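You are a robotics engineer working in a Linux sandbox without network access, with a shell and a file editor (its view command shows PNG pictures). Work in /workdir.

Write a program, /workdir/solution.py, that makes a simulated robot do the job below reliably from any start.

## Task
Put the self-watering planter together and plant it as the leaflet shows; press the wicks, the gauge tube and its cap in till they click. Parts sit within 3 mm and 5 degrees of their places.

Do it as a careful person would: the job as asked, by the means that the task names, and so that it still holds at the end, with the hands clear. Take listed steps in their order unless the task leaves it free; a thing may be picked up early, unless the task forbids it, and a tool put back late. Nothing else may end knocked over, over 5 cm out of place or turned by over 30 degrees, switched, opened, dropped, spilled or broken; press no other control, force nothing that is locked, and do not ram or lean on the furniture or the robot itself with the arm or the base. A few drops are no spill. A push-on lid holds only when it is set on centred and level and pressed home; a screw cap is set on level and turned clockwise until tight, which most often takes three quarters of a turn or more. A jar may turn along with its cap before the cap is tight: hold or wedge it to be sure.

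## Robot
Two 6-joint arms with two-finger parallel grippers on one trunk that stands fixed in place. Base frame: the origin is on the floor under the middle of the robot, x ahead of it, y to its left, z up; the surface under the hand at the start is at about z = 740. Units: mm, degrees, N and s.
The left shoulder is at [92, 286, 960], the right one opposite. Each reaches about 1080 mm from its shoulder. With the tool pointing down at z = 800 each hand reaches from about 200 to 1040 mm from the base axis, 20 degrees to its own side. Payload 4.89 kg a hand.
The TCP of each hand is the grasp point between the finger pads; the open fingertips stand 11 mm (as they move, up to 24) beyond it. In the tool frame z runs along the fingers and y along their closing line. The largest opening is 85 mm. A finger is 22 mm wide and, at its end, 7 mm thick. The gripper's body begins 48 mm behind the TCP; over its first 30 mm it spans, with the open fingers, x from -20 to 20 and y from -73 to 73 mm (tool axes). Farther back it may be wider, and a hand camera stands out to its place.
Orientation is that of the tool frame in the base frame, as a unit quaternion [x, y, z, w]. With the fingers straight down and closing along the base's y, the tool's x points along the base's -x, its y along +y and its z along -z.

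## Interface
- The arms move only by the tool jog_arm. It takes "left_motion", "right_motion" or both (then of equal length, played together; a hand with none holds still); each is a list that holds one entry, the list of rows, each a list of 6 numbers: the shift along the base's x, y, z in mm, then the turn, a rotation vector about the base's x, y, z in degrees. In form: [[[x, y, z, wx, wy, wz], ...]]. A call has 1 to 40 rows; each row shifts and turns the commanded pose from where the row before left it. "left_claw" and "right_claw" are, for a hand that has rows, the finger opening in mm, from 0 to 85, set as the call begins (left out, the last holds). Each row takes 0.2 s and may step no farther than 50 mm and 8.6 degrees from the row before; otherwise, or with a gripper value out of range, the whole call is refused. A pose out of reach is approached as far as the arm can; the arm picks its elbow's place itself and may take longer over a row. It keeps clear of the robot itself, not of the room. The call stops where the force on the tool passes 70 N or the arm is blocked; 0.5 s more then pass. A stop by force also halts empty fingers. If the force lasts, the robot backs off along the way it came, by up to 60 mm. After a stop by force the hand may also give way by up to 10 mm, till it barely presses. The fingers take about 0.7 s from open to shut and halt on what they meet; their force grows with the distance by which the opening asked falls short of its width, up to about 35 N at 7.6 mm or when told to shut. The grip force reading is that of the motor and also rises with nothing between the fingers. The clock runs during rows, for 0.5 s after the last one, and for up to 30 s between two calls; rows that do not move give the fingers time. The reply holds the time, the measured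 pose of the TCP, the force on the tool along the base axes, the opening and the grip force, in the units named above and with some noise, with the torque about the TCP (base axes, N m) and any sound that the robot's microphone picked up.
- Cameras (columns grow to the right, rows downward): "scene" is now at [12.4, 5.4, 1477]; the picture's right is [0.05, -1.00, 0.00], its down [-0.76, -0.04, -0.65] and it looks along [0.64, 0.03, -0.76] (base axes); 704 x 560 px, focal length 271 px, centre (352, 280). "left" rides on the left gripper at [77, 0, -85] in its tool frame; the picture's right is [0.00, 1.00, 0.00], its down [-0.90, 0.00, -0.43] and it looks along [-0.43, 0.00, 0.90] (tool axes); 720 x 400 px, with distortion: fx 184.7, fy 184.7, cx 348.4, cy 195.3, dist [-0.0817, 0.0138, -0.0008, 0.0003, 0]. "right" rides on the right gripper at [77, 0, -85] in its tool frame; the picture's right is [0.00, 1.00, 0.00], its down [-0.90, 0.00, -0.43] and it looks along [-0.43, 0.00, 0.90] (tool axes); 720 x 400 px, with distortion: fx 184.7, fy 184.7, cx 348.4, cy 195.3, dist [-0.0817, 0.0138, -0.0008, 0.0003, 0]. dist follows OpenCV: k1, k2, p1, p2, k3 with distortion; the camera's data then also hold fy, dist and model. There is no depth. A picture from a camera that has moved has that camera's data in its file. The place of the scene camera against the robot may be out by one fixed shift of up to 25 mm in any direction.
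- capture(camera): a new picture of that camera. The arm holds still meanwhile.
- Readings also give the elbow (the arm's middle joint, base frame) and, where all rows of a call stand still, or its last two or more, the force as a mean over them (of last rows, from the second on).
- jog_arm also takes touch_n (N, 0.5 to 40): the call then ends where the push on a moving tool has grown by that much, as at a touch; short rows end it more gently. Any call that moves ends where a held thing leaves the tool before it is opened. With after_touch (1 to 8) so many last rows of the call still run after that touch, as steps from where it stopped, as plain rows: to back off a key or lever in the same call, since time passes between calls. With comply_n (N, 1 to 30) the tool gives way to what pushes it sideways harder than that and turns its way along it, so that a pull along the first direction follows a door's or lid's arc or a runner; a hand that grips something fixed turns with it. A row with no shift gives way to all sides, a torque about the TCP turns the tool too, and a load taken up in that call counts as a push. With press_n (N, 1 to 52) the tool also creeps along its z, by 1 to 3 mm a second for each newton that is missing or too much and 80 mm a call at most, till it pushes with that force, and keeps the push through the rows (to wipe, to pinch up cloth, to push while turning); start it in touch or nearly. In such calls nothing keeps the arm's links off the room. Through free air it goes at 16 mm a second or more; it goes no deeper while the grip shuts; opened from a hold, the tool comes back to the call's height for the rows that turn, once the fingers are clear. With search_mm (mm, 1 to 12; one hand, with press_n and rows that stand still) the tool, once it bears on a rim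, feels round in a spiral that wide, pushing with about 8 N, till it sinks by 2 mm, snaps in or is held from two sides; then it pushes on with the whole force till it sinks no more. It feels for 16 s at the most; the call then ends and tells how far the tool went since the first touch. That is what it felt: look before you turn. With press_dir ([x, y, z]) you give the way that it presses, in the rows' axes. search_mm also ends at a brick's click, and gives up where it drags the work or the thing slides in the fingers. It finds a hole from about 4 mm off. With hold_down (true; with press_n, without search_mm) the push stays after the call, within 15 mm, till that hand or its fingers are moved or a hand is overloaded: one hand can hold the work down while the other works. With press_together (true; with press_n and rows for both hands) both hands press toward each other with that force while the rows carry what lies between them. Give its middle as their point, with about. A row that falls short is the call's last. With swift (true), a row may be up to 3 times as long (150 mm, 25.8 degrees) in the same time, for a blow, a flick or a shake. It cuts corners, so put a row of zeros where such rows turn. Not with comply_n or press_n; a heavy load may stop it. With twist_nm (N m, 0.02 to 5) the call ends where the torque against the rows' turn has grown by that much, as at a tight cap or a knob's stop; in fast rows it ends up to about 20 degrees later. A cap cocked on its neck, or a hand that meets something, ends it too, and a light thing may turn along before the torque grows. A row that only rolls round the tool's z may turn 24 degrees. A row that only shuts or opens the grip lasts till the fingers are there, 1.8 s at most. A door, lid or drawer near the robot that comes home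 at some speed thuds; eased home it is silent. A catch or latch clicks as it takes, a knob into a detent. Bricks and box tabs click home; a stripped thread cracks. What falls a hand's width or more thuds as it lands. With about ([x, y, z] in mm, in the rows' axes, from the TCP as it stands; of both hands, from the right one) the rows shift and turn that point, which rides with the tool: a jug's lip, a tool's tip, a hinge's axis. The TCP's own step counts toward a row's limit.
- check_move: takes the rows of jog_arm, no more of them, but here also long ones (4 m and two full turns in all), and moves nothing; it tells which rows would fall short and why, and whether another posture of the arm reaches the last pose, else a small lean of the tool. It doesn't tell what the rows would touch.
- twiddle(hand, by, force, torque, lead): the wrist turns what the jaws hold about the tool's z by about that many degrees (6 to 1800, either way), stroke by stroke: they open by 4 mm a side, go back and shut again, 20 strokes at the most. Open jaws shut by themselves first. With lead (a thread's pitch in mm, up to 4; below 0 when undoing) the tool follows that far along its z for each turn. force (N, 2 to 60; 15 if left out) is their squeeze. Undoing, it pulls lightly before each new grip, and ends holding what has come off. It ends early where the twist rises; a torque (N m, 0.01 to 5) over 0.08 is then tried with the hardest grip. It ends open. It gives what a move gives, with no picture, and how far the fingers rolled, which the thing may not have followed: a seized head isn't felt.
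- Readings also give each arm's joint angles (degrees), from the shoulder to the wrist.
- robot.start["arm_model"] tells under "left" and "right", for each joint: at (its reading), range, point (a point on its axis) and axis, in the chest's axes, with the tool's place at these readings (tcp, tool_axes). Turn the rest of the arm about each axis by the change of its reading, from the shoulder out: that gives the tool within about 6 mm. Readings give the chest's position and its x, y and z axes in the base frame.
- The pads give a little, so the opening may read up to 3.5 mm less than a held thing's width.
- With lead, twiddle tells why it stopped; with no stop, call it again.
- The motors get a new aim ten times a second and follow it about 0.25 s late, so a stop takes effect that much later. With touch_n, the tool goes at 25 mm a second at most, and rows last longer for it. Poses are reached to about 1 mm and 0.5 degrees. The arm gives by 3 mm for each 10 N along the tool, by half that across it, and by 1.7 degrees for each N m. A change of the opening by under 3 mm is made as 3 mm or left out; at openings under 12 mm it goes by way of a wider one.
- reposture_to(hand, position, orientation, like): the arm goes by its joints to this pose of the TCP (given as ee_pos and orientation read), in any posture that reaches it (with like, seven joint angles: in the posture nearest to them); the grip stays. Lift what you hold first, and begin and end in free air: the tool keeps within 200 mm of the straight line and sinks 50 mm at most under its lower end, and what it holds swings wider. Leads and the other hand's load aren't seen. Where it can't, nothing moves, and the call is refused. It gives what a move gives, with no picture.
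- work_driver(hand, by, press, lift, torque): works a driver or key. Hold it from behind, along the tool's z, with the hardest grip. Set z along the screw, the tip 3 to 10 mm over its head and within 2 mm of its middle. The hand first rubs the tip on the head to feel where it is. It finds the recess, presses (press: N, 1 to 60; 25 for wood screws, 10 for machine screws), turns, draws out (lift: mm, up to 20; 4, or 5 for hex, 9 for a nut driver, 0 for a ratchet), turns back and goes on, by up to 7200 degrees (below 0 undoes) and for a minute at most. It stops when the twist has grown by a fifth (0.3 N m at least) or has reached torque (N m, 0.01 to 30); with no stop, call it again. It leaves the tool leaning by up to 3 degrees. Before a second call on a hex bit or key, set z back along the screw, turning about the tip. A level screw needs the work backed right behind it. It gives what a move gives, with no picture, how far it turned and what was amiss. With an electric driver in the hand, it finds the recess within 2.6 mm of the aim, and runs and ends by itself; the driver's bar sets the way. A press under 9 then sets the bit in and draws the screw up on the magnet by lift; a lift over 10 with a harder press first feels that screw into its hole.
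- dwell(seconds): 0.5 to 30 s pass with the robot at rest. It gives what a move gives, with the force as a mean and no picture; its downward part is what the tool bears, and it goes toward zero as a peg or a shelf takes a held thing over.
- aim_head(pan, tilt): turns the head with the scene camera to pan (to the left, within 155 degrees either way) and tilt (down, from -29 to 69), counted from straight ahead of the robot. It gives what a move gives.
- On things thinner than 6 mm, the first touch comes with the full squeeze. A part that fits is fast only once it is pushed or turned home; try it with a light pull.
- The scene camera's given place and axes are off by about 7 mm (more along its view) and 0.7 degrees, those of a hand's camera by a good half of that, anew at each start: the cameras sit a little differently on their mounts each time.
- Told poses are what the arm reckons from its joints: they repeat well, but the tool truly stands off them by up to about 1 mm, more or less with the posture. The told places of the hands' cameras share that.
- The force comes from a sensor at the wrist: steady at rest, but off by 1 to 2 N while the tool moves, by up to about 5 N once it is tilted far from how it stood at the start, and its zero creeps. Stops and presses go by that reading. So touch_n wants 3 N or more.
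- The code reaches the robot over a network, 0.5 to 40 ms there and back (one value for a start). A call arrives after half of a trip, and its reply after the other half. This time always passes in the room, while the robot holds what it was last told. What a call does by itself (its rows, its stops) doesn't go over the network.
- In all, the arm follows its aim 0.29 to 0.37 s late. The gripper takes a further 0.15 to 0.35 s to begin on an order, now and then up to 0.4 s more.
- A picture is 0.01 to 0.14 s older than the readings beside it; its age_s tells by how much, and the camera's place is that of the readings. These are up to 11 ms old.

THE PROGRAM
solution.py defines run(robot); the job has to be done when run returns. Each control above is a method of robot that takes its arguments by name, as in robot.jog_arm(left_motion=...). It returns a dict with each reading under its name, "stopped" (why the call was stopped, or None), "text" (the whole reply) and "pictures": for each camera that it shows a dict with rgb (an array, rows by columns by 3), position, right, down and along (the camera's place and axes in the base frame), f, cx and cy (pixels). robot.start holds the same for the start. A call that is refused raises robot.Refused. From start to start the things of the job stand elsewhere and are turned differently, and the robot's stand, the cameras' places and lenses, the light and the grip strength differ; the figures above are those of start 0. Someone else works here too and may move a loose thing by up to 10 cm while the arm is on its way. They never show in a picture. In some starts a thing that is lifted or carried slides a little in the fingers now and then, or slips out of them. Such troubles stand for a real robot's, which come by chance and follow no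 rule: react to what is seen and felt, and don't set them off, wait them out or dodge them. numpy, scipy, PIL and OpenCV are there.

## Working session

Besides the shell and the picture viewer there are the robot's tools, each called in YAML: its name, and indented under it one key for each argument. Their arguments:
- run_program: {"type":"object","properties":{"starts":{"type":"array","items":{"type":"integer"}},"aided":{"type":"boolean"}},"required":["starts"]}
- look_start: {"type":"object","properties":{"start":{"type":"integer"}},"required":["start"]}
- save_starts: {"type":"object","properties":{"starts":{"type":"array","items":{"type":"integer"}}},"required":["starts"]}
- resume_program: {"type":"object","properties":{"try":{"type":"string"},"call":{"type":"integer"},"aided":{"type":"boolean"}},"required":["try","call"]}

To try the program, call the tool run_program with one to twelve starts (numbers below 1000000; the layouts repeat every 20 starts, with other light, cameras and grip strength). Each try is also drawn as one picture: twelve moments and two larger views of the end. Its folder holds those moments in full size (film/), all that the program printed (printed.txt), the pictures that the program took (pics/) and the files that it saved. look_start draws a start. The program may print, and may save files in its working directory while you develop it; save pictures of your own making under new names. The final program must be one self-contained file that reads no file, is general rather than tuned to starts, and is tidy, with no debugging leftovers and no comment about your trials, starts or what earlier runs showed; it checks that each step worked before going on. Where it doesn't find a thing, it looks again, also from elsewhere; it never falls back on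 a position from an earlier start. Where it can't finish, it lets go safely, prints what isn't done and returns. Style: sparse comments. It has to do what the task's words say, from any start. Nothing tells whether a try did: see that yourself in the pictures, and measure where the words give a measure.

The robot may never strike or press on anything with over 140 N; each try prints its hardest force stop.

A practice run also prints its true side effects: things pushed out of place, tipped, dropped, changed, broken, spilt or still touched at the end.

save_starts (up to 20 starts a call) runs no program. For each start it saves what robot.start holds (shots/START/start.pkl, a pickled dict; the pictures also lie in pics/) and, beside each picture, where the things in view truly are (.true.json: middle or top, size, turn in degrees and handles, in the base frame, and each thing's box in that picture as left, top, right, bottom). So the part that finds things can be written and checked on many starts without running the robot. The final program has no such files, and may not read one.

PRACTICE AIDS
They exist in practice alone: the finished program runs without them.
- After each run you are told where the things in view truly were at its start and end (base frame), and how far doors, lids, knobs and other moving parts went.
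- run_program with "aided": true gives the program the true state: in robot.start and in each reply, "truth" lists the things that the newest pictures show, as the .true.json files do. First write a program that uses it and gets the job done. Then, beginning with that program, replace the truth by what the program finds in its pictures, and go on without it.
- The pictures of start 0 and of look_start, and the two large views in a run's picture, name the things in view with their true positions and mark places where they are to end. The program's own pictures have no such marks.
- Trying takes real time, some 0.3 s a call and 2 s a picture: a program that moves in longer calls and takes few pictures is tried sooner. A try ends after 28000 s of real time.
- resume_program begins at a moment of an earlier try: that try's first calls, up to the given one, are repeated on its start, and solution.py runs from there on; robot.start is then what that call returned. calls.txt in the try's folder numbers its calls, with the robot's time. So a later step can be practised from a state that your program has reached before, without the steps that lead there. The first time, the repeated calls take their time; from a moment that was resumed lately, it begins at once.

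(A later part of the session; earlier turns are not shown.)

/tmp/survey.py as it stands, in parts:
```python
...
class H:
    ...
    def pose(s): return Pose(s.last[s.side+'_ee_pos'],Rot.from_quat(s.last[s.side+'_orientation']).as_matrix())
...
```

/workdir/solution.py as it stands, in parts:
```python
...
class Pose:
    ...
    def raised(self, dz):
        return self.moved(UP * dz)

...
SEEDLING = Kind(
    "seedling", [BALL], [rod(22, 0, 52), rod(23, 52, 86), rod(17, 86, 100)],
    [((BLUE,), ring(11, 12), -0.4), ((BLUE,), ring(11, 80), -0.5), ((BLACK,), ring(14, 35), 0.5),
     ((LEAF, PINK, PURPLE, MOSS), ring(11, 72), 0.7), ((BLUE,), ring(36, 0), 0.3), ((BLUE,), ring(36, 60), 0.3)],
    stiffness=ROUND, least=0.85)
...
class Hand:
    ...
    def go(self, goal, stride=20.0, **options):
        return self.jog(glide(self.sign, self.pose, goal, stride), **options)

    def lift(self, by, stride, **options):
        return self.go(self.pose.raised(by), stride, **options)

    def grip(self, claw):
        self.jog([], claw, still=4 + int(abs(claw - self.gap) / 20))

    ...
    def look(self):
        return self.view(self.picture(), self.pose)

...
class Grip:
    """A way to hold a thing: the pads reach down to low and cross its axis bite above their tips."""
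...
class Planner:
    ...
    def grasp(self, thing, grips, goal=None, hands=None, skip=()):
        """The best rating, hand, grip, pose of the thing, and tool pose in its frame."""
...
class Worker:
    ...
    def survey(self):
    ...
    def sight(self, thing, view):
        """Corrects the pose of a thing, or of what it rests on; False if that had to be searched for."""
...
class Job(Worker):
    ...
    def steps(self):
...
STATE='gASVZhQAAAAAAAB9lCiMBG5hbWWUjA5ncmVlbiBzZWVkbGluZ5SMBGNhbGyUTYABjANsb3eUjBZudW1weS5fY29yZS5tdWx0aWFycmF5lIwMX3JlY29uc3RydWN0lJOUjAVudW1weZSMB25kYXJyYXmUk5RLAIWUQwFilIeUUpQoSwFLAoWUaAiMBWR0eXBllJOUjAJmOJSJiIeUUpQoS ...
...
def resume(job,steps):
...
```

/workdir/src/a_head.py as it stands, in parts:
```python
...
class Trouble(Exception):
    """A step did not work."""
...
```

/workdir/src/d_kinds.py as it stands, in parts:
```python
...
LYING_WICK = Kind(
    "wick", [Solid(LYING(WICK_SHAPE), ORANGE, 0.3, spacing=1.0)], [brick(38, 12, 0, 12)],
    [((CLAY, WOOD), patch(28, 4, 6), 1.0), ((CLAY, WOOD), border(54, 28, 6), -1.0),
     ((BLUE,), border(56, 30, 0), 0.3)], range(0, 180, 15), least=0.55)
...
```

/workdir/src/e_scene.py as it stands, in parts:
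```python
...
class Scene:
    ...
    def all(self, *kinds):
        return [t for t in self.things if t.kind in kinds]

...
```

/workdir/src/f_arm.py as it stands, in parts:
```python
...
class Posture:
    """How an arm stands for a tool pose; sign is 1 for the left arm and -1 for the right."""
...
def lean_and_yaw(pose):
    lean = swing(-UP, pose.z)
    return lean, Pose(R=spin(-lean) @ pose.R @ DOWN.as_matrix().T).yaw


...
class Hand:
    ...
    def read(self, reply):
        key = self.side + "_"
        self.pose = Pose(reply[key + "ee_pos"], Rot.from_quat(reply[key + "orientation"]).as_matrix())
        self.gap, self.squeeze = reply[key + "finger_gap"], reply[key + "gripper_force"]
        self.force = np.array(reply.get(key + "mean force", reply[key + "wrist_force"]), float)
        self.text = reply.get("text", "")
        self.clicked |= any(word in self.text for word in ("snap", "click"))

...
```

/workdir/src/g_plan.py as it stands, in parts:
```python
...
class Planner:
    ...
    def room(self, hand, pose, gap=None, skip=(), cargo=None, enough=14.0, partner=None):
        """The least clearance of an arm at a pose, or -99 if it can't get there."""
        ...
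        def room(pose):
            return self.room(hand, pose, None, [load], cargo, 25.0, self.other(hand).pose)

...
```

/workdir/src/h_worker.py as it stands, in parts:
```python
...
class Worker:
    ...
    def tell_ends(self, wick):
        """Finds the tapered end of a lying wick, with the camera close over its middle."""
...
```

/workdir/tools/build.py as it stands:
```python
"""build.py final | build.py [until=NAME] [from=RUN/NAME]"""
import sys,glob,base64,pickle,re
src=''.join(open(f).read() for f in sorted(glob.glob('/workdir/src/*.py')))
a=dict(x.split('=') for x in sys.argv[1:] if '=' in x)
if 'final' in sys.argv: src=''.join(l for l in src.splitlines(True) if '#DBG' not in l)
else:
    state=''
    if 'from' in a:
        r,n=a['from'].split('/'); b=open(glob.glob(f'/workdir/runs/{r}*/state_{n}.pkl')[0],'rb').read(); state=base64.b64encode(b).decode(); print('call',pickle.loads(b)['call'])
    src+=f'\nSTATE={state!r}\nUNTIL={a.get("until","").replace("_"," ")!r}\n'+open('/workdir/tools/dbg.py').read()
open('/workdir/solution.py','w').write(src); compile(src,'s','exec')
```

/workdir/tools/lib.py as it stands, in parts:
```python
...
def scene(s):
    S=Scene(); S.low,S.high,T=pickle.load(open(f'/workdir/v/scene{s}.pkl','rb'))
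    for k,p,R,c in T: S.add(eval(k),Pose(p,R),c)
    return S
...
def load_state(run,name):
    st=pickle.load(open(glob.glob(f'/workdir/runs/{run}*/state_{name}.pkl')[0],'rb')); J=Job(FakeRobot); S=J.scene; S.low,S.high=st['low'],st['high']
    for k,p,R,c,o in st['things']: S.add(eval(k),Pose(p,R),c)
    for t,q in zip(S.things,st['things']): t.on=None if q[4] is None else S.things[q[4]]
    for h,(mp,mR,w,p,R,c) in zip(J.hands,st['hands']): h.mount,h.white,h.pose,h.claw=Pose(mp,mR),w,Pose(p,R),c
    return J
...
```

```bash
cd /workdir && export OMP_NUM_THREADS=1 OPENBLAS_NUM_THREADS=1 && awk '/== wick 4/{f=1} f' runs/017_start14/log.txt | head -40; echo ------; awk '/== cap/{f=1} /== basket 1/{f=0} f' runs/017_start12/log.txt | cut -c1-190
```

```text
190 == wick 4
191 ~ r [340.0 -329.7 1089.2] err [0.0 0.3 -0.8] [0.1 -0.1 -0.1] F [0.3 0.5 0.3] gap 20.80 t 377.80
191 TROUBLE no free way for the left hand
191 TROUBLE no free way for the left hand
191 TROUBLE no free way for the left hand
191 TROUBLE no free way for the left hand
191 == end
------
284 == cap
284 take cap [725.2 284.6 759.3] left score 8.03 yaw [0.0 -0.0 0.0] 0.00
285 ~ l [725.1 284.4 870.5] err [-0.1 -0.2 -0.2] [-0.0 -0.1 -0.2] F [0.6 0.2 -0.4] gap 44.40 t 567.90
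286 ~ view 286
286   see parts rack q 0.89 by [-0.1 0.3 0.0] 0.05
287 ~ l [725.6 284.3 810.7] err [0.4 -0.6 0.0] [0.0 -0.1 0.2] F [0.0 -0.1 0.1] gap 44.40 t 570.30
288 ~ view 288
288   see parts rack q 0.93 by [0.4 0.3 0.0] 0.07
289 ~ l [725.4 285.3 785.2] err [-0.3 0.1 -0.5] [0.0 -0.1 0.1] F [0.4 -0.2 0.1] gap 44.40 t 572.90
290 ~ l [725.6 285.3 785.2] err [0.2 0.0 0.0] [-0.1 0.5 0.1] F [0.4 -0.3 0.3] gap 29.60 t 575.10
290   gap 29.60 force [0.4 -0.3 0.3] off [0.1 0.1 0.5]
291 ~ l [725.4 285.2 805.5] err [-0.2 -0.1 0.3] [-0.0 0.0 -0.0] F [0.6 0.0 -0.4] gap 29.60 t 576.80
292 ~ l [725.2 285.3 870.4] err [-0.2 0.1 -0.1] [-0.0 0.0 -0.0] F [0.1 -0.1 -0.2] gap 29.60 t 578.90
292 bring cap score 7.85 [0.1 0.4 -0.0] -29.77
293 ~ l [630.3 31.4 963.3] err [-0.3 -0.1 0.1] [-0.1 0.0 -0.1] F [0.1 -0.4 -0.2] gap 29.60 t 582.40
294 ~ view 294
294   held cap q 0.52 [1.7 0.1 1.1] [-0.0 0.6 -0.0] gap 29.60
294   see trough q 0.93 by [0.1 0.2 -0.0] 0.02
295 ~ l [599.4 37.8 918.4] err [-0.2 -0.2 0.2] [-0.1 0.0 -0.2] F [0.3 -0.5 -0.2] gap 29.60 t 585.70
296 ~ view 296
296   held cap q 0.49 [1.6 0.1 1.4] [-0.0 0.3 0.0] gap 29.60
296   see trough q 0.92 by [0.1 0.1 -0.0] -0.04
297 ~ l [600.2 38.0 897.1] err [0.5 0.1 -0.1] [-0.1 0.0 -0.1] F [0.2 0.0 0.3] gap 29.60 t 587.90
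298 ~ l [599.2 37.6 894.7] err [-0.5 -0.3 0.5] [0.2 0.1 0.2] F [0.3 -0.0 -0.1] gap 29.60 t 589.20
298   over [-0.5 -0.3 17.5] [0.2 0.1 0.2] [0.3 -0.0 -0.1]
299 ~ l [599.8 37.4 874.7] err [0.1 -0.5 -1.0] [0.2 0.1 0.2] F [0.6 0.2 0.3] gap 29.60 t 594.30
299   lower False [0.1 -0.5 -2.5] [0.6 0.2 0.3]
300 ~ l [600.0 37.2 874.5] err [0.2 -0.2 1.8] [-0.0 -0.1 -0.0] F [0.1 0.4 4.8] gap 29.60 t 596.00
300   press False -0.20 [0.1 0.4 4.8]
301 ~ l [599.9 37.6 874.5] err [-0.1 0.4 -1.8] [0.0 0.1 0.0] F [0.5 -0.1 1.6] gap 29.60 t 597.30
302 ~ l [599.8 37.7 874.6] err [-0.1 0.1 0.1] [-0.5 0.0 0.0] F [0.4 0.1 0.4] gap 38.40 t 599.20
303 ~ l [599.7 37.8 889.0] err [-0.1 0.1 -0.6] [-0.0 -0.1 0.0] F [0.3 -0.1 -0.3] gap 38.40 t 600.70
304 ~ l [599.4 37.9 944.8] err [-0.3 0.1 0.8] [0.0 0.1 -0.0] F [-0.1 0.2 -0.3] gap 38.40 t 602.80
305 ~ l [599.6 37.8 939.6] err [-0.1 -0.0 0.1] [0.3 -0.1 -0.1] F [0.1 -0.0 -0.1] gap 6.50 t 604.40
306 ~ l [599.3 38.0 901.5] err [-0.4 0.2 -0.0] [-0.1 -0.1 -0.1] F [0.2 -0.0 -0.1] gap 6.50 t 606.70
307    ! stopped in row 12 (left hand): the force on the tool changed by as much as was asked; the commanded pose now lies on the row's line, as far along as the tool got
307 ~ l [599.7 37.6 893.3] err [-0.0 -0.2 6.8] [-0.0 -0.1 -0.1] F [0.5 0.4 0.7] gap 6.50 t 609.70
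307 push [-0.1 -0.2 -3.8] [0.5 0.4 0.7]
308 ~ l [599.8 37.5 893.2] err [0.1 -0.1 1.9] [-0.0 -0.1 0.0] F [0.1 0.2 4.5] gap 6.50 t 611.40
309 ~ l [600.1 37.2 893.1] err [0.3 -0.3 1.9] [-0.0 -0.0 0.0] F [-0.4 0.5 8.7] gap 6.50 t 613.10
310 ~ l [600.6 37.6 893.0] err [0.5 0.4 1.9] [-0.3 -0.1 -0.0] F [0.0 0.0 12.8] gap 6.50 t 614.80
311 ~ l [600.3 37.7 892.9] err [-0.3 0.1 1.9] [0.1 -0.1 0.0] F [0.5 -0.2 17.1] gap 6.50 t 616.50
312 ~ l [600.4 37.6 892.7] err [0.1 -0.1 1.8] [-0.0 -0.0 0.0] F [-0.1 -0.1 21.3] gap 6.50 t 618.20
313    ! None heard: snap
313 ~ l [600.2 37.5 891.8] err [-0.2 -0.1 1.1] [-0.1 0.3 -0.0] F [-3.5 0.8 24.0] gap 6.50 t 619.90
313   press True 6.28 [-3.5 0.8 24.0]
314 ~ l [600.1 37.3 892.0] err [-0.1 -0.2 -10.3] [0.3 0.1 0.0] F [-0.1 0.3 3.1] gap 6.50 t 622.20
315 ~ l [599.5 37.7 951.7] err [-0.6 0.4 -0.3] [-0.1 -0.1 -0.0] F [0.5 0.1 -0.1] gap 6.50 t 624.70
316 ~ view 316
316 ~ badge 1.00
```

```bash
cd /workdir && export OMP_NUM_THREADS=1 OPENBLAS_NUM_THREADS=1 && cat > /tmp/t.py <<'E'
exec(open('/workdir/tools/lib.py').read())
J=load_state('017_start14','wick_4')
S=J.scene
for t in S.things: print(t,t.pose.p,round(t.pose.yaw),t.on)
print(S.low,S.high)
J.hands[1].pose=J.hands[1].home
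print(J.hands[0].pose.p, lean_and_yaw(J.hands[0].pose))
def travel(hand,goal,claw=None):
    print('travel',hand.side,goal.p,lean_and_yaw(goal),J.planner.room(hand,goal,claw,enough=25), Posture(hand.sign,goal).ok,Posture(hand.sign,goal).span)
    raise Trouble('x')
J.travel=travel
w=[w for w in S.all(LYING_WICK)]
try: J.tell_ends(w[0])
except Trouble: pass
E
python /tmp/t.py
```

```text
leaflet [916.81  90.55 740.  ] 0 None
trough [677.59  31.29 740.  ] 92 None
deck [841.42  34.63 740.  ] -91 None
parts rack [817.2  398.35 740.  ] -176 None
label rack [ 841.13 -286.58  740.  ] -85 None
green seedling [ 722.28 -298.28  740.  ] 0 None
purple seedling [1001.03 -171.36  740.  ] 0 None
pink seedling [503.89 -62.55 740.  ] 0 None
white seedling [ 737.88 -221.77  740.  ] 0 None
basket [575.72 382.6  740.  ] 0 None
basket [684.46 419.3  740.  ] 0 None
basket [619.12 280.04 740.  ] 0 None
basket [707.03 305.44 740.  ] 0 None
gauge tube [813.24 458.22 745.  ] -176 parts rack
float [817.2  398.35 745.  ] -176 parts rack
cap [821.16 338.48 759.3 ] -176 parts rack
wick [ 669.86 -107.01  748.  ] 30 trough
white label [ 815.65 -248.7   747.  ] -85 label rack
purple label [ 859.48 -244.78  747.  ] -85 label rack
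green label [ 822.77 -328.38  747.  ] -85 label rack
pink label [ 866.6  -324.46  747.  ] -85 label rack
wick [667.57 -33.05 748.  ] 15 trough
wick [665.28  40.92 748.  ] 15 trough
wick [923.91 388.31 740.  ] -104 None
[ 326. -529.] [1124.  665.]
[ 340.2  379.3 1089.8] (array([-0.34, -0.34,  0.  ]), np.float64(0.11459152082900122))
travel left [963.96 455.75 885.  ] (array([ 0., -0.,  0.]), np.float64(59.99999999999999)) -99.0 False 812.0444031150346
```

```bash
cd /workdir && for r in 019 020 021 022 023 024 025 026; do echo "# $r"; cut -c1-220 runs/${r}_*/printed.txt | head -22; done; cat /tmp/probe.py
```

```text
# 019
44 (44.0, 0.1, None) (44.0, 0.1, None)
43 (43.3, 0.0, None) (43.3, 0.1, None)
42.5 (43.3, 0.0, None) (43.3, 0.2, None)
42 (42.5, 0.6, None) (42.5, 0.2, None)
41.5 (42.2, 1.7, None) (42.2, 1.7, None)
41 (42.2, 2.3, None) (42.2, 2.6, None)
40.5 (41.1, 5.4, None) (41.1, 5.4, None)
40 (41.4, 4.0, None) (41.4, 4.6, None)
# 020
Traceback (most recent call last):
  File "solution.py", line 1515, in run
    hand.grip(c+4); hand.grip(c)
                    ~~~~~~~~~^^^
  File "solution.py", line 902, in grip
    self.jog([], claw, still=4 + int(abs(claw - self.gap) / 20))
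    ~~~~~~~~^^^^^^^^^^^^^^^^^^^^^^^^^^^^^^^^^^^^^^^^^^^^^^^^^^^^
  File "solution.py", line 892, in jog
    raise Trouble(f"the {self.side} hand stopped: {reply['stopped'] or 'out of reach'}")
<run_path>.Trouble: the right hand stopped: stopped in row 4 (right hand): the held thing left the tool; the commanded pose is now the measured one
# 021
green 12 42 [(41, 41.1, 0.6), (40, 40.0, 4.2), (39, 40.0, 4.2), ('LEFT', 38, 38.5)]
green 26 42 [(35, 35.5, 0.6), ('LEFT', 34, 34.4)]
green 38 42 []
green 62 0 []
pink 12 42 [('LEFT', 40, 43.7)]
pink 26 42 [(38, 38.9, 0.6), (37, 38.1, 3.6), (36, 38.1, 4.9), (35, 37.7, 7.9)]
pink 38 42 [(40, 40.3, 0.7), ('LEFT', 39, 39.2)]
pink 62 0 [(34, 33.3, 2.9)]
# 022
green 44:44.1/0.0 43:43.0/0.1 42:42.0/0.4 41:41.6/1.4 40:40.2/5.7 39:40.9/4.6 38:39.9/8.6 37:39.5/10.2 36:38.5/10.9 35:37.4/12.1 34:36.4/12.5 33:35.7/12.1 32:35.3/14.0 31:34.3/14.8
pink 45:45.5/0.1 42:43.0/4.4 39:42.0/10.2 36:39.2/12.2 33:36.8/14.5 30:33.9/14.0 27:31.1/15.8
purple 44:44.1/0.0 43:42.7/0.1 42:42.3/1.2 LEFT 41:41.3
white 45:45.1/0.5 42:44.1/6.7 39:41.6/8.0 36:39.2/10.2 33:36.8/13.3 30:33.6/14.2 27:31.1/17.7
shut 0.0 29.2
# 023
green 42.3:42.5/1.1>0.5,w1.4>0.2 LEFT 41.500000000000014:41.4
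pink LEFT 41.90000000000001:42.2
purple 41.5:42.2/1.3>1.5,w1.9>1.9 41.9:42.5/1.5>1.4,w1.2>1.1 41.5:42.2/1.6>1.3,w0.8>0.3 41.5:42.2/1.3>1.6,w1.9>2.1 41.9:42.5/1.7>1.2,w0.9>1.1 41.5:42.2/1.3>1.2,w1.2>1.2
white 42.3:42.5/1.3>0.8,w1.7>0.2 41.5:42.2/1.1>1.2,w1.0>0.9 41.1:41.4/1.7>1.7,w1.5>1.4 LEFT 40.70000000000002:40.7
shut 0.0 27.1
# 024
green [20 40.0 41.4/3.3 41.4/3.1] [17 38.8 LEFT48.8/0.0 38.9/0.0] [14 35.8 LEFT37.4/0.0 37.4/0.1] [11 32.8 33.3/0.2 33.3/0.0] [8 29.8 31.1/3.7 31.1/3.1] [5 28.5 30.3/8.9 30.3/9.3] [20 27.7 30.0/11.2 30.0/11.4] [17 27.4 2
pink [11 40.0 42.2/5.5 42.2/5.8] [8 39.6 41.4/6.7 41.4/7.1] [5 38.8 LEFT48.5/0.0 38.5/0.0] [20 35.8 36.3/2.4 36.3/2.5] [17 33.7 35.5/7.2 35.5/6.9] [14 32.9 35.1/10.3 35.1/9.9] [11 32.5 34.8/11.1 34.8/11.5] [8 32.2 35.1/1
purple [20 40.0 41.1/5.3 41.1/5.5] [17 38.5 LEFT41.1/0.1 38.9/1.0] [14 35.5 37.4/7.2 37.4/7.6] [11 34.8 37.4/8.7 37.4/8.5] [8 34.8 37.4/9.1 37.4/8.7] [5 34.8 37.4/9.5 37.4/9.0] [20 34.8 37.4/9.7 37.4/8.9] [17 34.8 37.4/8
white [11 40.0 41.4/5.0 41.1/5.2] [8 38.5 40.0/7.1 40.0/6.7] [5 37.4 LEFT38.1/0.1 38.1/0.2] [20 34.4 34.8/0.6 34.8/0.2] [17 31.4 LEFT31.1/0.5 31.1/0.1] [14 28.4 29.6/4.1 29.6/3.6] [11 27.0 29.2/9.5 29.2/9.7] [8 26.6 28.9
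# 025
green 39 LEFT 38.9 0.1 38.9 0.5
pink 39  41.1 8.3 41.1 8.7
purple 39 LEFT 39.2 0.0 39.2 0.0
time_s: 823.5 left_ee_pos: [340.0, 379.2, 1090.8] left_orientation: [-0.001, 1.0, 0.001, 0.001] left ... ght_elbow: [167.9, -393.8, 1370.0] chest position: [-0.0, 0.1, 960.0] chest axes: [[1.0, 0.0, 0.0], [0.0, 1.0, 0.0]
19.6 30.8
white 5  19.6 30.8 19.6 30.6
# 026
green [63>40 41.1/2.8] [58>40 41.1/2.8]
pink [55>40 42.5/6.0] [63>40 LEFT40.3/0.0]
purple [58>40 41.1/5.5] [55>40 41.4/4.4]
white [63>40 41.1/4.0] [58>40 LEFT41.4/3.6]

def run(robot):
    job=Job(robot); resume(job,job.steps()); k=0; hand=job.hands[1]
    for colour in PLANTS:
        t=next(t for t in job.scene.all(SEEDLING) if t.colour==colour)
        tool=GRIPS[SEEDLING].tool(); out=[]
        best=max(range(-90,90,15),key=lambda a:min(job.planner.rate(hand,flat(*t.pose.p[:2],a+b)*tool,(43,63),[t]) for b in TURNS))
        for b in TURNS:
            claw,opening=MODES[k%len(MODES)]; k+=1
            t.pose=flat(*t.pose.p[:2],best+b)
            if job.planner.rate(hand,t.pose*tool,(43,63),[t])<0: continue
            job.travel(hand,(t.pose*tool).raised(85),opening); job.sight(t,hand.look())
            if hand.go(t.pose*tool,4,touch_n=4): out.append('touch')
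            left=''
            try: hand.grip(claw)
            except Trouble: left='LEFT'
            try: hand.jog([],still=2)
            except Trouble: left+='L2'
            out.append(f'[{opening}>{claw} {left}{hand.gap}/{hand.squeeze}]')
            hand.grip(63); hand.lift(85,10)
            if left: break
        print(colour,*out)
```

```bash
cd /workdir && ls runs/023_start11 runs/023_start11/film | head -40; tail -5 runs/023_start11/calls.txt | cut -c1-200; grep -n "LEFT\|left the" -B3 -A2 runs/023_start11/log.txt | cut -c1-200 | head -50
```

```text
runs/023_start11:
calls.txt
film
film.png
log.txt
pics
printed.txt
solution.py
views.pkl

runs/023_start11/film:
00_750s.png
01_790s.png
02_790s.png
03_833s.png
04_877s.png
05_877s.png
06_923s.png
07_923s.png
08_973s.png
09_1024s.png
10_1024s.png
11_1051s.png
567 1041.8 s jog_arm
568 1043.8 s jog_arm
569 1047.0 s jog_arm
570 1049.8 s jog_arm
571 1051.2 s jog_arm
34-416 ~ r [459.4 -302.2 802.5] err [0.0 0.0 0.0] [0.0 0.0 0.0] F [0.1 -0.4 0.1] gap 45.50 0.20 t 801.50
35-417 ~ r [459.4 -302.2 802.6] err [0.0 0.0 0.1] [0.0 0.0 0.0] F [0.1 -0.3 0.2] gap 42.50 0.90 t 802.90
36-418 ~ r [459.4 -302.2 802.6] err [0.0 0.0 0.0] [0.0 0.0 0.0] F [0.1 -0.3 0.1] gap 45.10 0.00 t 804.30
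37:419    ! stopped in row 4 (right hand): the held thing left the tool; the commanded pose is now the measured one stopped in row 4 (right hand): the held thing left the tool; the commanded pose is n
38-419 ~ r [459.4 -302.2 802.3] err [0.0 0.0 -0.3] [0.0 0.0 0.0] F [-0.1 -0.4 0.5] gap 41.40 0.00 t 806.00
39-420 ~ r [459.4 -302.2 802.3] err [0.0 0.0 0.0] [0.0 0.0 0.0] F [-0.2 -0.5 0.1] gap 63.60 0.00 t 808.00
--
64-443 ~ r [579.3 -253.0 803.5] err [0.0 0.0 0.0] [0.0 0.0 0.0] F [0.4 -0.4 0.3] gap 45.90 0.00 t 843.90
65-444 ~ r [579.3 -253.0 803.5] err [0.0 0.0 0.0] [0.0 0.0 0.0] F [0.4 -0.4 0.3] gap 43.30 0.50 t 845.40
66-445 ~ r [579.3 -252.9 803.5] err [0.0 0.1 0.0] [0.0 0.0 0.0] F [0.4 -0.4 0.3] gap 45.90 0.00 t 846.80
67:446    ! stopped in row 4 (right hand): the held thing left the tool; the commanded pose is now the measured one stopped in row 4 (right hand): the held thing left the tool; the commanded pose is n
68-446 ~ r [579.3 -252.9 803.3] err [0.0 0.0 -0.2] [0.1 -0.1 -0.0] F [0.0 -0.3 1.2] gap 42.20 0.10 t 848.60
69-447 ~ r [579.3 -252.9 803.3] err [0.0 0.0 0.0] [0.0 0.0 0.0] F [-0.1 0.2 0.4] gap 62.90 0.00 t 850.60
--
190-564 ~ r [471.7 -213.5 805.2] err [0.0 0.0 0.0] [0.0 0.0 0.0] F [-0.7 0.6 0.4] gap 44.80 0.00 t 1037.00
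191-565 ~ r [471.7 -213.6 805.3] err [0.0 -0.1 0.1] [0.0 0.0 0.0] F [-0.7 0.6 0.5] gap 42.20 0.60 t 1038.40
192-566 ~ r [471.7 -213.6 805.3] err [0.0 0.0 0.0] [0.0 0.0 0.0] F [-0.7 0.6 0.4] gap 44.80 0.00 t 1039.80
193:567    ! stopped in row 4 (right hand): the held thing left the tool; the commanded pose is now the measured one stopped in row 4 (right hand): the held thing left the tool; the commanded pose is 
194-567 ~ r [471.7 -213.6 804.9] err [0.0 0.0 -0.4] [0.0 0.0 0.0] F [-0.8 0.5 1.1] gap 40.70 0.10 t 1041.80
195-568 ~ r [471.7 -213.6 804.9] err [0.0 0.0 0.0] [0.0 0.0 0.0] F [-0.5 0.3 0.2] gap 63.60 0.10 t 1043.80
```

```bash
cd /workdir && for s in runs/016_start8 runs/017_start12; do grep -n "left the" -B6 -A1 $s/log.txt | cut -c1-220 | head -12; done; grep -h -B1 -A3 "take.*seedling" runs/01[467]*/log.txt | head -0; for d in runs/014* runs/016* runs/017*; do echo -n "$d: "; awk '/== green seedling/{f=1} /== green label/{f=0} f && / gap .* force/{printf "%s ", $3}' $d/log.txt; echo; done
```

```text
262-186   see wick q 0.63 by [-0.5 0.2 -0.0] 0.82
263-187 ~ l [1005.6 277.2 766.2] err [0.6 -0.3 -0.0] [-0.1 -0.2 0.0] F [-1.2 -0.3 0.3] gap 48.30 t 364.70
264-188 ~ l [1005.6 277.2 766.4] err [0.0 0.0 0.2] [0.0 0.0 0.0] F [-1.3 -0.2 0.6] gap 38.10 t 367.20
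265-188   gap 38.10 force [-1.3 -0.2 0.6] off [-0.5 0.4 0.1]
266-189 ~ l [1005.8 277.1 785.9] err [0.2 -0.1 -0.5] [-0.0 -0.0 -0.0] F [-0.9 0.4 -0.5] gap 38.10 t 368.80
267-190 ~ l [1005.7 277.1 851.6] err [-0.1 0.0 0.7] [-0.0 -0.0 -0.0] F [-1.1 -0.0 -0.3] gap 38.10 t 370.90
268:191    ! stopped in row 21 (left hand): the held thing left the tool; the commanded pose is now the measured one heard: thud stopped in row 21 (left hand): the held thing left the tool; the commanded pose is now the 
269-191 ~ l [535.2 422.3 863.4] err [-1.2 0.8 12.0] [-0.1 -0.1 0.3] F [-1.1 -1.0 -0.6] gap 0.00 t 375.80
790-478 ~ r [728.0 -329.9 805.8] err [0.3 0.4 -0.3] [-0.1 0.1 -0.1] F [0.6 -0.2 0.6] gap 18.00 t 976.90
791-479 ~ r [728.0 -329.9 805.9] err [0.0 0.0 0.1] [0.0 0.0 0.0] F [0.5 -0.1 0.8] gap 4.10 t 978.80
792-479   gap 4.10 force [0.5 -0.1 0.8] off [0.4 0.3 0.2]
793-480 ~ r [727.7 -329.8 826.1] err [-0.3 0.1 0.2] [-0.0 0.0 -0.0] F [0.3 -0.5 0.4] gap 4.10 t 980.50
794-481 ~ r [727.9 -329.8 891.0] err [0.2 0.0 -0.1] [-0.0 0.0 -0.0] F [0.1 -0.3 -0.2] gap 4.10 t 982.60
795-481 bring green label score 9.91 [-0.1 -0.0 0.0] -27.55
796:482    ! stopped in row 13 (right hand): the held thing left the tool; the commanded pose is now the measured one heard: thud stopped in row 13 (right hand): the held thing left the tool; the commanded pose is now th
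797-482 ~ r [492.5 -47.8 937.2] err [141.2 -168.1 -27.7] [0.2 -0.2 -23.4] F [0.4 0.1 0.1] gap 0.00 t 985.80
runs/014_start0: 41.20 42.00 41.60 41.60 
runs/014_start1: 41.20 42.80 41.20 41.20 
runs/014_start2: 
runs/014_start3: 
runs/016_start4: 40.90 41.60 41.20 41.20 
runs/016_start5: 
runs/016_start6: 41.20 41.50 41.20 43.10 
runs/016_start7: 41.50 41.30 42.50 42.00 
runs/016_start8: 
runs/016_start9: 41.00 40.70 41.40 42.90 
runs/017_start10: 
runs/017_start11: 
runs/017_start12: 40.80 41.10 40.80 40.80 
runs/017_start13: 40.90 42.00 41.60 42.30 
runs/017_start14: 
```

```bash
cd /workdir && export OMP_NUM_THREADS=1 OPENBLAS_NUM_THREADS=1 && cat > /tmp/probe.py <<'E'

def run(robot):
    job=Job(robot); steps=resume(job,job.steps())
    if not STATE: job.survey()
    k=0; OPEN=[56+(i*5)%16 for i in range(16)]
    for colour in ('green','purple','pink','white'):
        t=next(t for t in job.scene.all(SEEDLING) if t.colour==colour); out=[]
        score,hand,grip,t.pose,tool=job.planner.grasp(t,[Grip(43,41,6,29,tilts=(0,12,-12,22,-22))])
        if score<0: print(colour,'skip'); continue
        job.travel(hand,(t.pose*tool).raised(85),63); job.sight(t,hand.look())
        hand.go((t.pose*tool).raised(70),8,still=3); job.sight(t,hand.look())
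        if hand.go(t.pose*tool,4,touch_n=4): out.append('touch')
        for _ in range(16):
            opening=OPEN[k%16]; left=''
            try:
                hand.grip(opening); hand.grip(40.5)
            except Trouble: left='LEFT'
            out.append(f'{opening}:{left}{hand.gap}/{hand.squeeze}')
            if left: break
            k+=1
        for _ in range(2):
            with suppress(Trouble): hand.grip(63)
        hand.lift(85,10)
        print(colour,*out)
E
python tools/build.py && cat /tmp/probe.py >> solution.py
```

```text
(no output)
```

run_program:
  starts: [0,6,7]
  aided: true

```text
start 0: the program ran to its end; ended at 349 s after 167 calls; force stops 0; side effects: none; picture: runs/027_start0/film.png
truly, at the start (base frame, mm): stoneware trough middle [645.0, 70.0, 777.0], turned -90.0 degrees; planter deck middle [779.0, 97.0, 752.0], turned -89.0 degrees; gauge float middle [775.0, 395.0, 799.0], turned 180.0 degrees; mesh basket middle [533.0, 134.0, 762.0], turned 77.0 degrees; green shamrock seedling middle [595.0, -191.0, 790.0], turned -29.0 degrees; green plant label middle [781.0, -298.0, 769.0], turned -61.0 degrees; mesh basket middle [588.0, 318.0, 762.0], turned 172.0 degrees; pink cyclamen seedling middle [577.0, -267.0, 792.0], turned -165.0 degrees; pink plant label middle [820.0, -277.0, 769.0], turned -61.0 degrees; mesh basket middle [690.0, 363.0, 762.0], turned 29.0 degrees; purple shamrock seedling middle [471.0, -200.0, 790.0], turned 85.0 degrees; purple plant label middle [781.0, -207.0, 769.0], turned -61.0 degrees; mesh basket middle [955.0, 343.0, 762.0], turned 85.0 degrees; white cyclamen seedling middle [416.0, 25.0, 792.0], turned 166.0 degrees; white plant label middle [742.0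, -229.0, 769.0], turned -61.0 degrees; clay wick middle [655.0, 436.0, 746.0], turned 44.0 degrees
truly, at the end (base frame, mm): stoneware trough middle [645.0, 70.0, 777.0], turned -90.0 degrees; planter deck middle [779.0, 97.0, 752.0], turned -89.0 degrees; gauge float middle [775.0, 395.0, 799.0], turned 180.0 degrees; mesh basket middle [533.0, 134.0, 762.0], turned 77.0 degrees; green shamrock seedling middle [595.0, -190.0, 790.0], turned -29.0 degrees; green plant label middle [781.0, -298.0, 769.0], turned -61.0 degrees; mesh basket middle [588.0, 318.0, 762.0], turned 172.0 degrees; pink cyclamen seedling middle [576.0, -266.0, 792.0], turned -165.0 degrees; pink plant label middle [820.0, -277.0, 769.0], turned -61.0 degrees; mesh basket middle [690.0, 363.0, 762.0], turned 29.0 degrees; purple shamrock seedling middle [471.0, -200.0, 790.0], turned 85.0 degrees; purple plant label middle [781.0, -207.0, 769.0], turned -61.0 degrees; mesh basket middle [955.0, 343.0, 762.0], turned 85.0 degrees; white cyclamen seedling middle [416.0, 24.0, 792.0], turned 166.0 degrees; white plant label middle [742.0, -229.0, 769.0], turned -61.0 degrees; clay wick middle [825.0, 470.0, 764.0], turned 180.0 degrees
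green 56:41.6/3.6 61:41.6/3.4 66:41.6/3.2 71:41.6/3.0 60:41.6/3.1 65:41.6/3.2 70:41.6/3.5 59:41.6/3.0 64:41.6/3.6 69:41.6/3.1 58:41.6/2.9 63:41.6/4.1 68:41.6/3.8 57:41.6/3.4 62:41.6/3.2 67:41.6/3.6
purple 56:42.0/3.5 61:42.0/3.7 66:42.0/3.3 71:42.0/3.6 60:42.0/3.3 65:42.0/3.5 70:42.0/3.9 59:42.0/3.7 64:42.0/3.4 69:42.0/3.1 58:42.0/3.0 63:42.0/3.4 68:42.0/3.8 57:42.0/3.0 62:42.0/3.4 67:42.0/3.2
pink 56:42.8/5.4 61:LEFT40.8/1.6
white 61:41.6/3.8 66:41.6/3.9 71:41.6/3.5 60:41.6/3.5 65:41.6/3.5 70:41.6/3.7 59:41.6/3.1 64:41.6/3.6 69:41.6/3.9 58:41.6/3.9 63:41.6/3.0 68:41.6/3.3 57:41.6/3.4 62:41.6/2.6 67:41.6/3.4 56:41.6/3.7

start 6: the program ran to its end; ended at 402 s after 194 calls; force stops 0; side effects: none; picture: runs/027_start6/film.png
truly, at the start (base frame, mm): stoneware trough middle [514.0, -45.0, 777.0], turned 171.0 degrees; planter deck middle [787.0, 20.0, 752.0], turned -90.0 degrees; gauge float middle [809.0, 335.0, 799.0], turned -154.0 degrees; mesh basket middle [562.0, 324.0, 762.0], turned -63.0 degrees; green shamrock seedling middle [723.0, -229.0, 790.0], turned -174.0 degrees; green plant label middle [814.0, -352.0, 769.0], turned -94.0 degrees; mesh basket middle [660.0, 114.0, 762.0], turned -13.0 degrees; pink cyclamen seedling middle [486.0, -341.0, 792.0], turned -33.0 degrees; pink plant label middle [858.0, -355.0, 769.0], turned -94.0 degrees; mesh basket middle [459.0, 308.0, 762.0], turned 127.0 degrees; purple shamrock seedling middle [633.0, -233.0, 790.0], turned 61.0 degrees; purple plant label middle [863.0, -275.0, 769.0], turned -94.0 degrees; mesh basket middle [670.0, 324.0, 762.0], turned 171.0 degrees; white cyclamen seedling middle [665.0, -335.0, 792.0], turned 119.0 degrees; white plant label middle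 [819.0, -272.0, 769.0], turned -94.0 degrees; clay wick middle [822.0, 424.0, 764.0], turned -154.0 degrees
truly, at the end (base frame, mm): stoneware trough middle [514.0, -45.0, 777.0], turned 171.0 degrees; planter deck middle [787.0, 20.0, 752.0], turned -90.0 degrees; gauge float middle [809.0, 335.0, 799.0], turned -154.0 degrees; mesh basket middle [562.0, 324.0, 762.0], turned -63.0 degrees; green shamrock seedling middle [723.0, -229.0, 790.0], turned -174.0 degrees; green plant label middle [814.0, -352.0, 769.0], turned -94.0 degrees; mesh basket middle [660.0, 114.0, 762.0], turned -13.0 degrees; pink cyclamen seedling middle [486.0, -342.0, 792.0], turned -31.0 degrees; pink plant label middle [858.0, -355.0, 769.0], turned -94.0 degrees; mesh basket middle [459.0, 308.0, 762.0], turned 127.0 degrees; purple shamrock seedling middle [633.0, -233.0, 790.0], turned 61.0 degrees; purple plant label middle [863.0, -275.0, 769.0], turned -94.0 degrees; mesh basket middle [670.0, 324.0, 762.0], turned 171.0 degrees; white cyclamen seedling middle [665.0, -335.0, 792.0], turned 119.0 degrees; white plant label middle [819.0, -272.0, 769.0], turned -94.0 degrees; clay wick middle [474.0, 181.0, 746.0], turned -146.0 degrees
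green 56:41.5/3.7 61:41.5/3.7 66:41.5/4.1 71:41.5/3.6 60:41.5/3.4 65:41.5/3.2 70:41.5/3.7 59:41.5/3.8 64:41.5/3.5 69:41.5/3.8 58:41.5/4.1 63:41.5/3.2 68:41.5/3.7 57:41.5/3.4 62:41.5/3.7 67:41.5/3.5
purple 56:41.5/3.5 61:41.5/3.9 66:41.5/3.5 71:41.5/3.4 60:41.5/3.6 65:41.5/3.9 70:41.5/3.5 59:41.5/3.6 64:41.5/3.6 69:41.5/3.4 58:41.5/3.8 63:41.5/3.7 68:41.5/4.0 57:41.5/3.9 62:41.5/4.1 67:41.5/3.7
pink 56:41.9/3.8 61:41.9/3.5 66:41.9/4.0 71:41.9/3.6 60:41.9/3.2 65:41.9/3.8 70:41.9/4.1 59:41.9/3.0 64:41.9/3.2 69:41.9/4.0 58:41.9/3.7 63:41.9/3.6 68:41.9/3.7 57:41.9/3.6 62:41.9/3.4 67:41.9/3.2
white 56:43.7/7.8 61:43.7/7.2 66:43.7/7.2 71:43.7/7.1 60:43.7/7.5 65:43.7/7.5 70:43.7/7.0 59:43.7/6.1 64:43.7/7.2 69:43.7/7.5 58:43.7/7.2 63:43.7/7.3 68:43.7/6.9 57:43.7/7.7 62:43.7/7.0 67:43.7/7.1

start 7: the program ran to its end; ended at 414 s after 196 calls; force stops 0; side effects: none; picture: runs/027_start7/film.png
truly, at the start (base frame, mm): stoneware trough middle [651.0, 45.0, 777.0], turned -87.0 degrees; planter deck middle [787.0, 70.0, 752.0], turned -90.0 degrees; gauge float middle [720.0, 408.0, 799.0], turned 177.0 degrees; mesh basket middle [497.0, 236.0, 762.0], turned 172.0 degrees; green shamrock seedling middle [547.0, -326.0, 790.0], turned 88.0 degrees; green plant label middle [774.0, -284.0, 769.0], turned -92.0 degrees; mesh basket middle [588.0, 369.0, 762.0], turned 114.0 degrees; pink cyclamen seedling middle [480.0, 27.0, 792.0], turned -95.0 degrees; pink plant label middle [818.0, -285.0, 769.0], turned -92.0 degrees; mesh basket middle [468.0, 135.0, 762.0], turned -17.0 degrees; purple shamrock seedling middle [467.0, -130.0, 790.0], turned -131.0 degrees; purple plant label middle [821.0, -205.0, 769.0], turned -92.0 degrees; mesh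 basket middle [386.0, 320.0, 762.0], turned 61.0 degrees; white cyclamen seedling middle [714.0, -297.0, 792.0], turned -179.0 degrees; white plant label middle [777.0, -204.0, 769.0], turned -92.0 degrees; clay wick middle [774.0, 480.0, 764.0], turned 177.0 degrees
truly, at the end (base frame, mm): stoneware trough middle [651.0, 45.0, 777.0], turned -87.0 degrees; planter deck middle [787.0, 70.0, 752.0], turned -90.0 degrees; gauge float middle [720.0, 408.0, 799.0], turned 177.0 degrees; mesh basket middle [497.0, 236.0, 762.0], turned 172.0 degrees; green shamrock seedling middle [547.0, -326.0, 790.0], turned 88.0 degrees; green plant label middle [774.0, -284.0, 769.0], turned -92.0 degrees; mesh basket middle [588.0, 369.0, 762.0], turned 114.0 degrees; pink cyclamen seedling middle [480.0, 28.0, 792.0], turned -95.0 degrees; pink plant label middle [818.0, -285.0, 769.0], turned -92.0 degrees; mesh basket middle [468.0, 135.0, 762.0], turned -17.0 degrees; purple shamrock seedling middle [466.0, -130.0, 790.0], turned -131.0 degrees; purple plant label middle [821.0, -205.0, 769.0], turned -92.0 degrees; mesh basket middle [386.0, 320.0, 762.0], turned 61.0 degrees; white cyclamen seedling middle [713.0, -297.0, 792.0], turned -178.0 degrees; white plant label middle [777.0, -204.0, 769.0], turned -92.0 degrees; clay wick middle [913.0, 452.0, 746.0], turned 96.0 degrees
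green 56:41.5/4.3 61:42.0/3.7 66:42.0/3.9 71:42.0/4.2 60:42.0/4.0 65:42.0/3.8 70:42.0/3.3 59:42.0/3.9 64:42.0/3.5 69:42.0/3.9 58:42.0/3.5 63:42.0/3.8 68:42.0/4.0 57:42.0/3.3 62:42.0/3.8 67:42.0/3.3
purple 56:41.5/4.3 61:41.5/3.1 66:42.0/3.5 71:42.0/4.1 60:42.0/4.0 65:42.0/3.5 70:42.0/3.5 59:42.0/3.9 64:42.0/3.5 69:42.0/3.6 58:42.0/3.7 63:42.0/3.5 68:42.0/3.5 57:42.0/4.1 62:42.0/2.9 67:42.0/3.9
pink 56:42.5/4.8 61:42.5/4.4 66:42.5/4.1 71:42.7/3.6 60:42.5/3.7 65:42.7/3.8 70:42.7/3.6 59:42.7/3.5 64:42.5/3.3 69:42.5/2.9 58:42.5/3.0 63:42.7/3.5 68:42.5/3.7 57:42.5/3.6 62:42.5/3.9 67:42.5/3.1
white 56:42.5/4.3 61:42.5/4.1 66:42.7/3.5 71:42.7/3.9 60:42.5/5.7 65:42.7/4.6 70:42.7/4.0 59:42.5/5.7 64:42.7/5.0 69:42.7/4.5 58:42.7/4.5 63:42.5/5.6 68:42.5/4.7 57:42.7/4.5 62:42.7/4.1 67:42.5/5.5
```

```bash
cd /workdir && export OMP_NUM_THREADS=1 OPENBLAS_NUM_THREADS=1 && cat > /tmp/probe.py <<'E'

def run(robot):
    job=Job(robot); steps=resume(job,job.steps())
    if not STATE: job.survey()
    OPEN=[63,70,56,66]
    for colour in ('green','purple','pink','white'):
        t=next(t for t in job.scene.all(SEEDLING) if t.colour==colour); out=[]
        score,hand,grip,t.pose,tool=job.planner.grasp(t,[Grip(43,41,6,29,tilts=(0,12,-12,22,-22))])
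        if score<0: print(colour,'skip'); continue
        job.travel(hand,(t.pose*tool).raised(85),63); job.sight(t,hand.look())
        hand.go((t.pose*tool).raised(70),8,still=3); job.sight(t,hand.look())
        if hand.go(t.pose*tool,4,touch_n=4): out.append('touch')
        left=''
        for claw in (41.5,41,40.5,40,39):
            R=[]
            for opening in OPEN:
                try:
                    hand.grip(opening); hand.grip(claw)
                except Trouble: left='LEFT'
                R.append((hand.gap,hand.squeeze))
                if left: break
            out.append(f'{claw}:{R[0][0]}/{np.mean([r[1] for r in R[:max(len(R)-bool(left),1)]]):.1f}'+(f' LEFT#{len(R)} {R[-1]}' if left else ''))
            if left: break
        for _ in range(2):
            with suppress(Trouble): hand.grip(63)
        hand.lift(85,10)
        print(colour,*out)
    hand.grip(0); print('shut',hand.squeeze)
E
python tools/build.py && cat /tmp/probe.py >> solution.py
```

```text
(no output)
```

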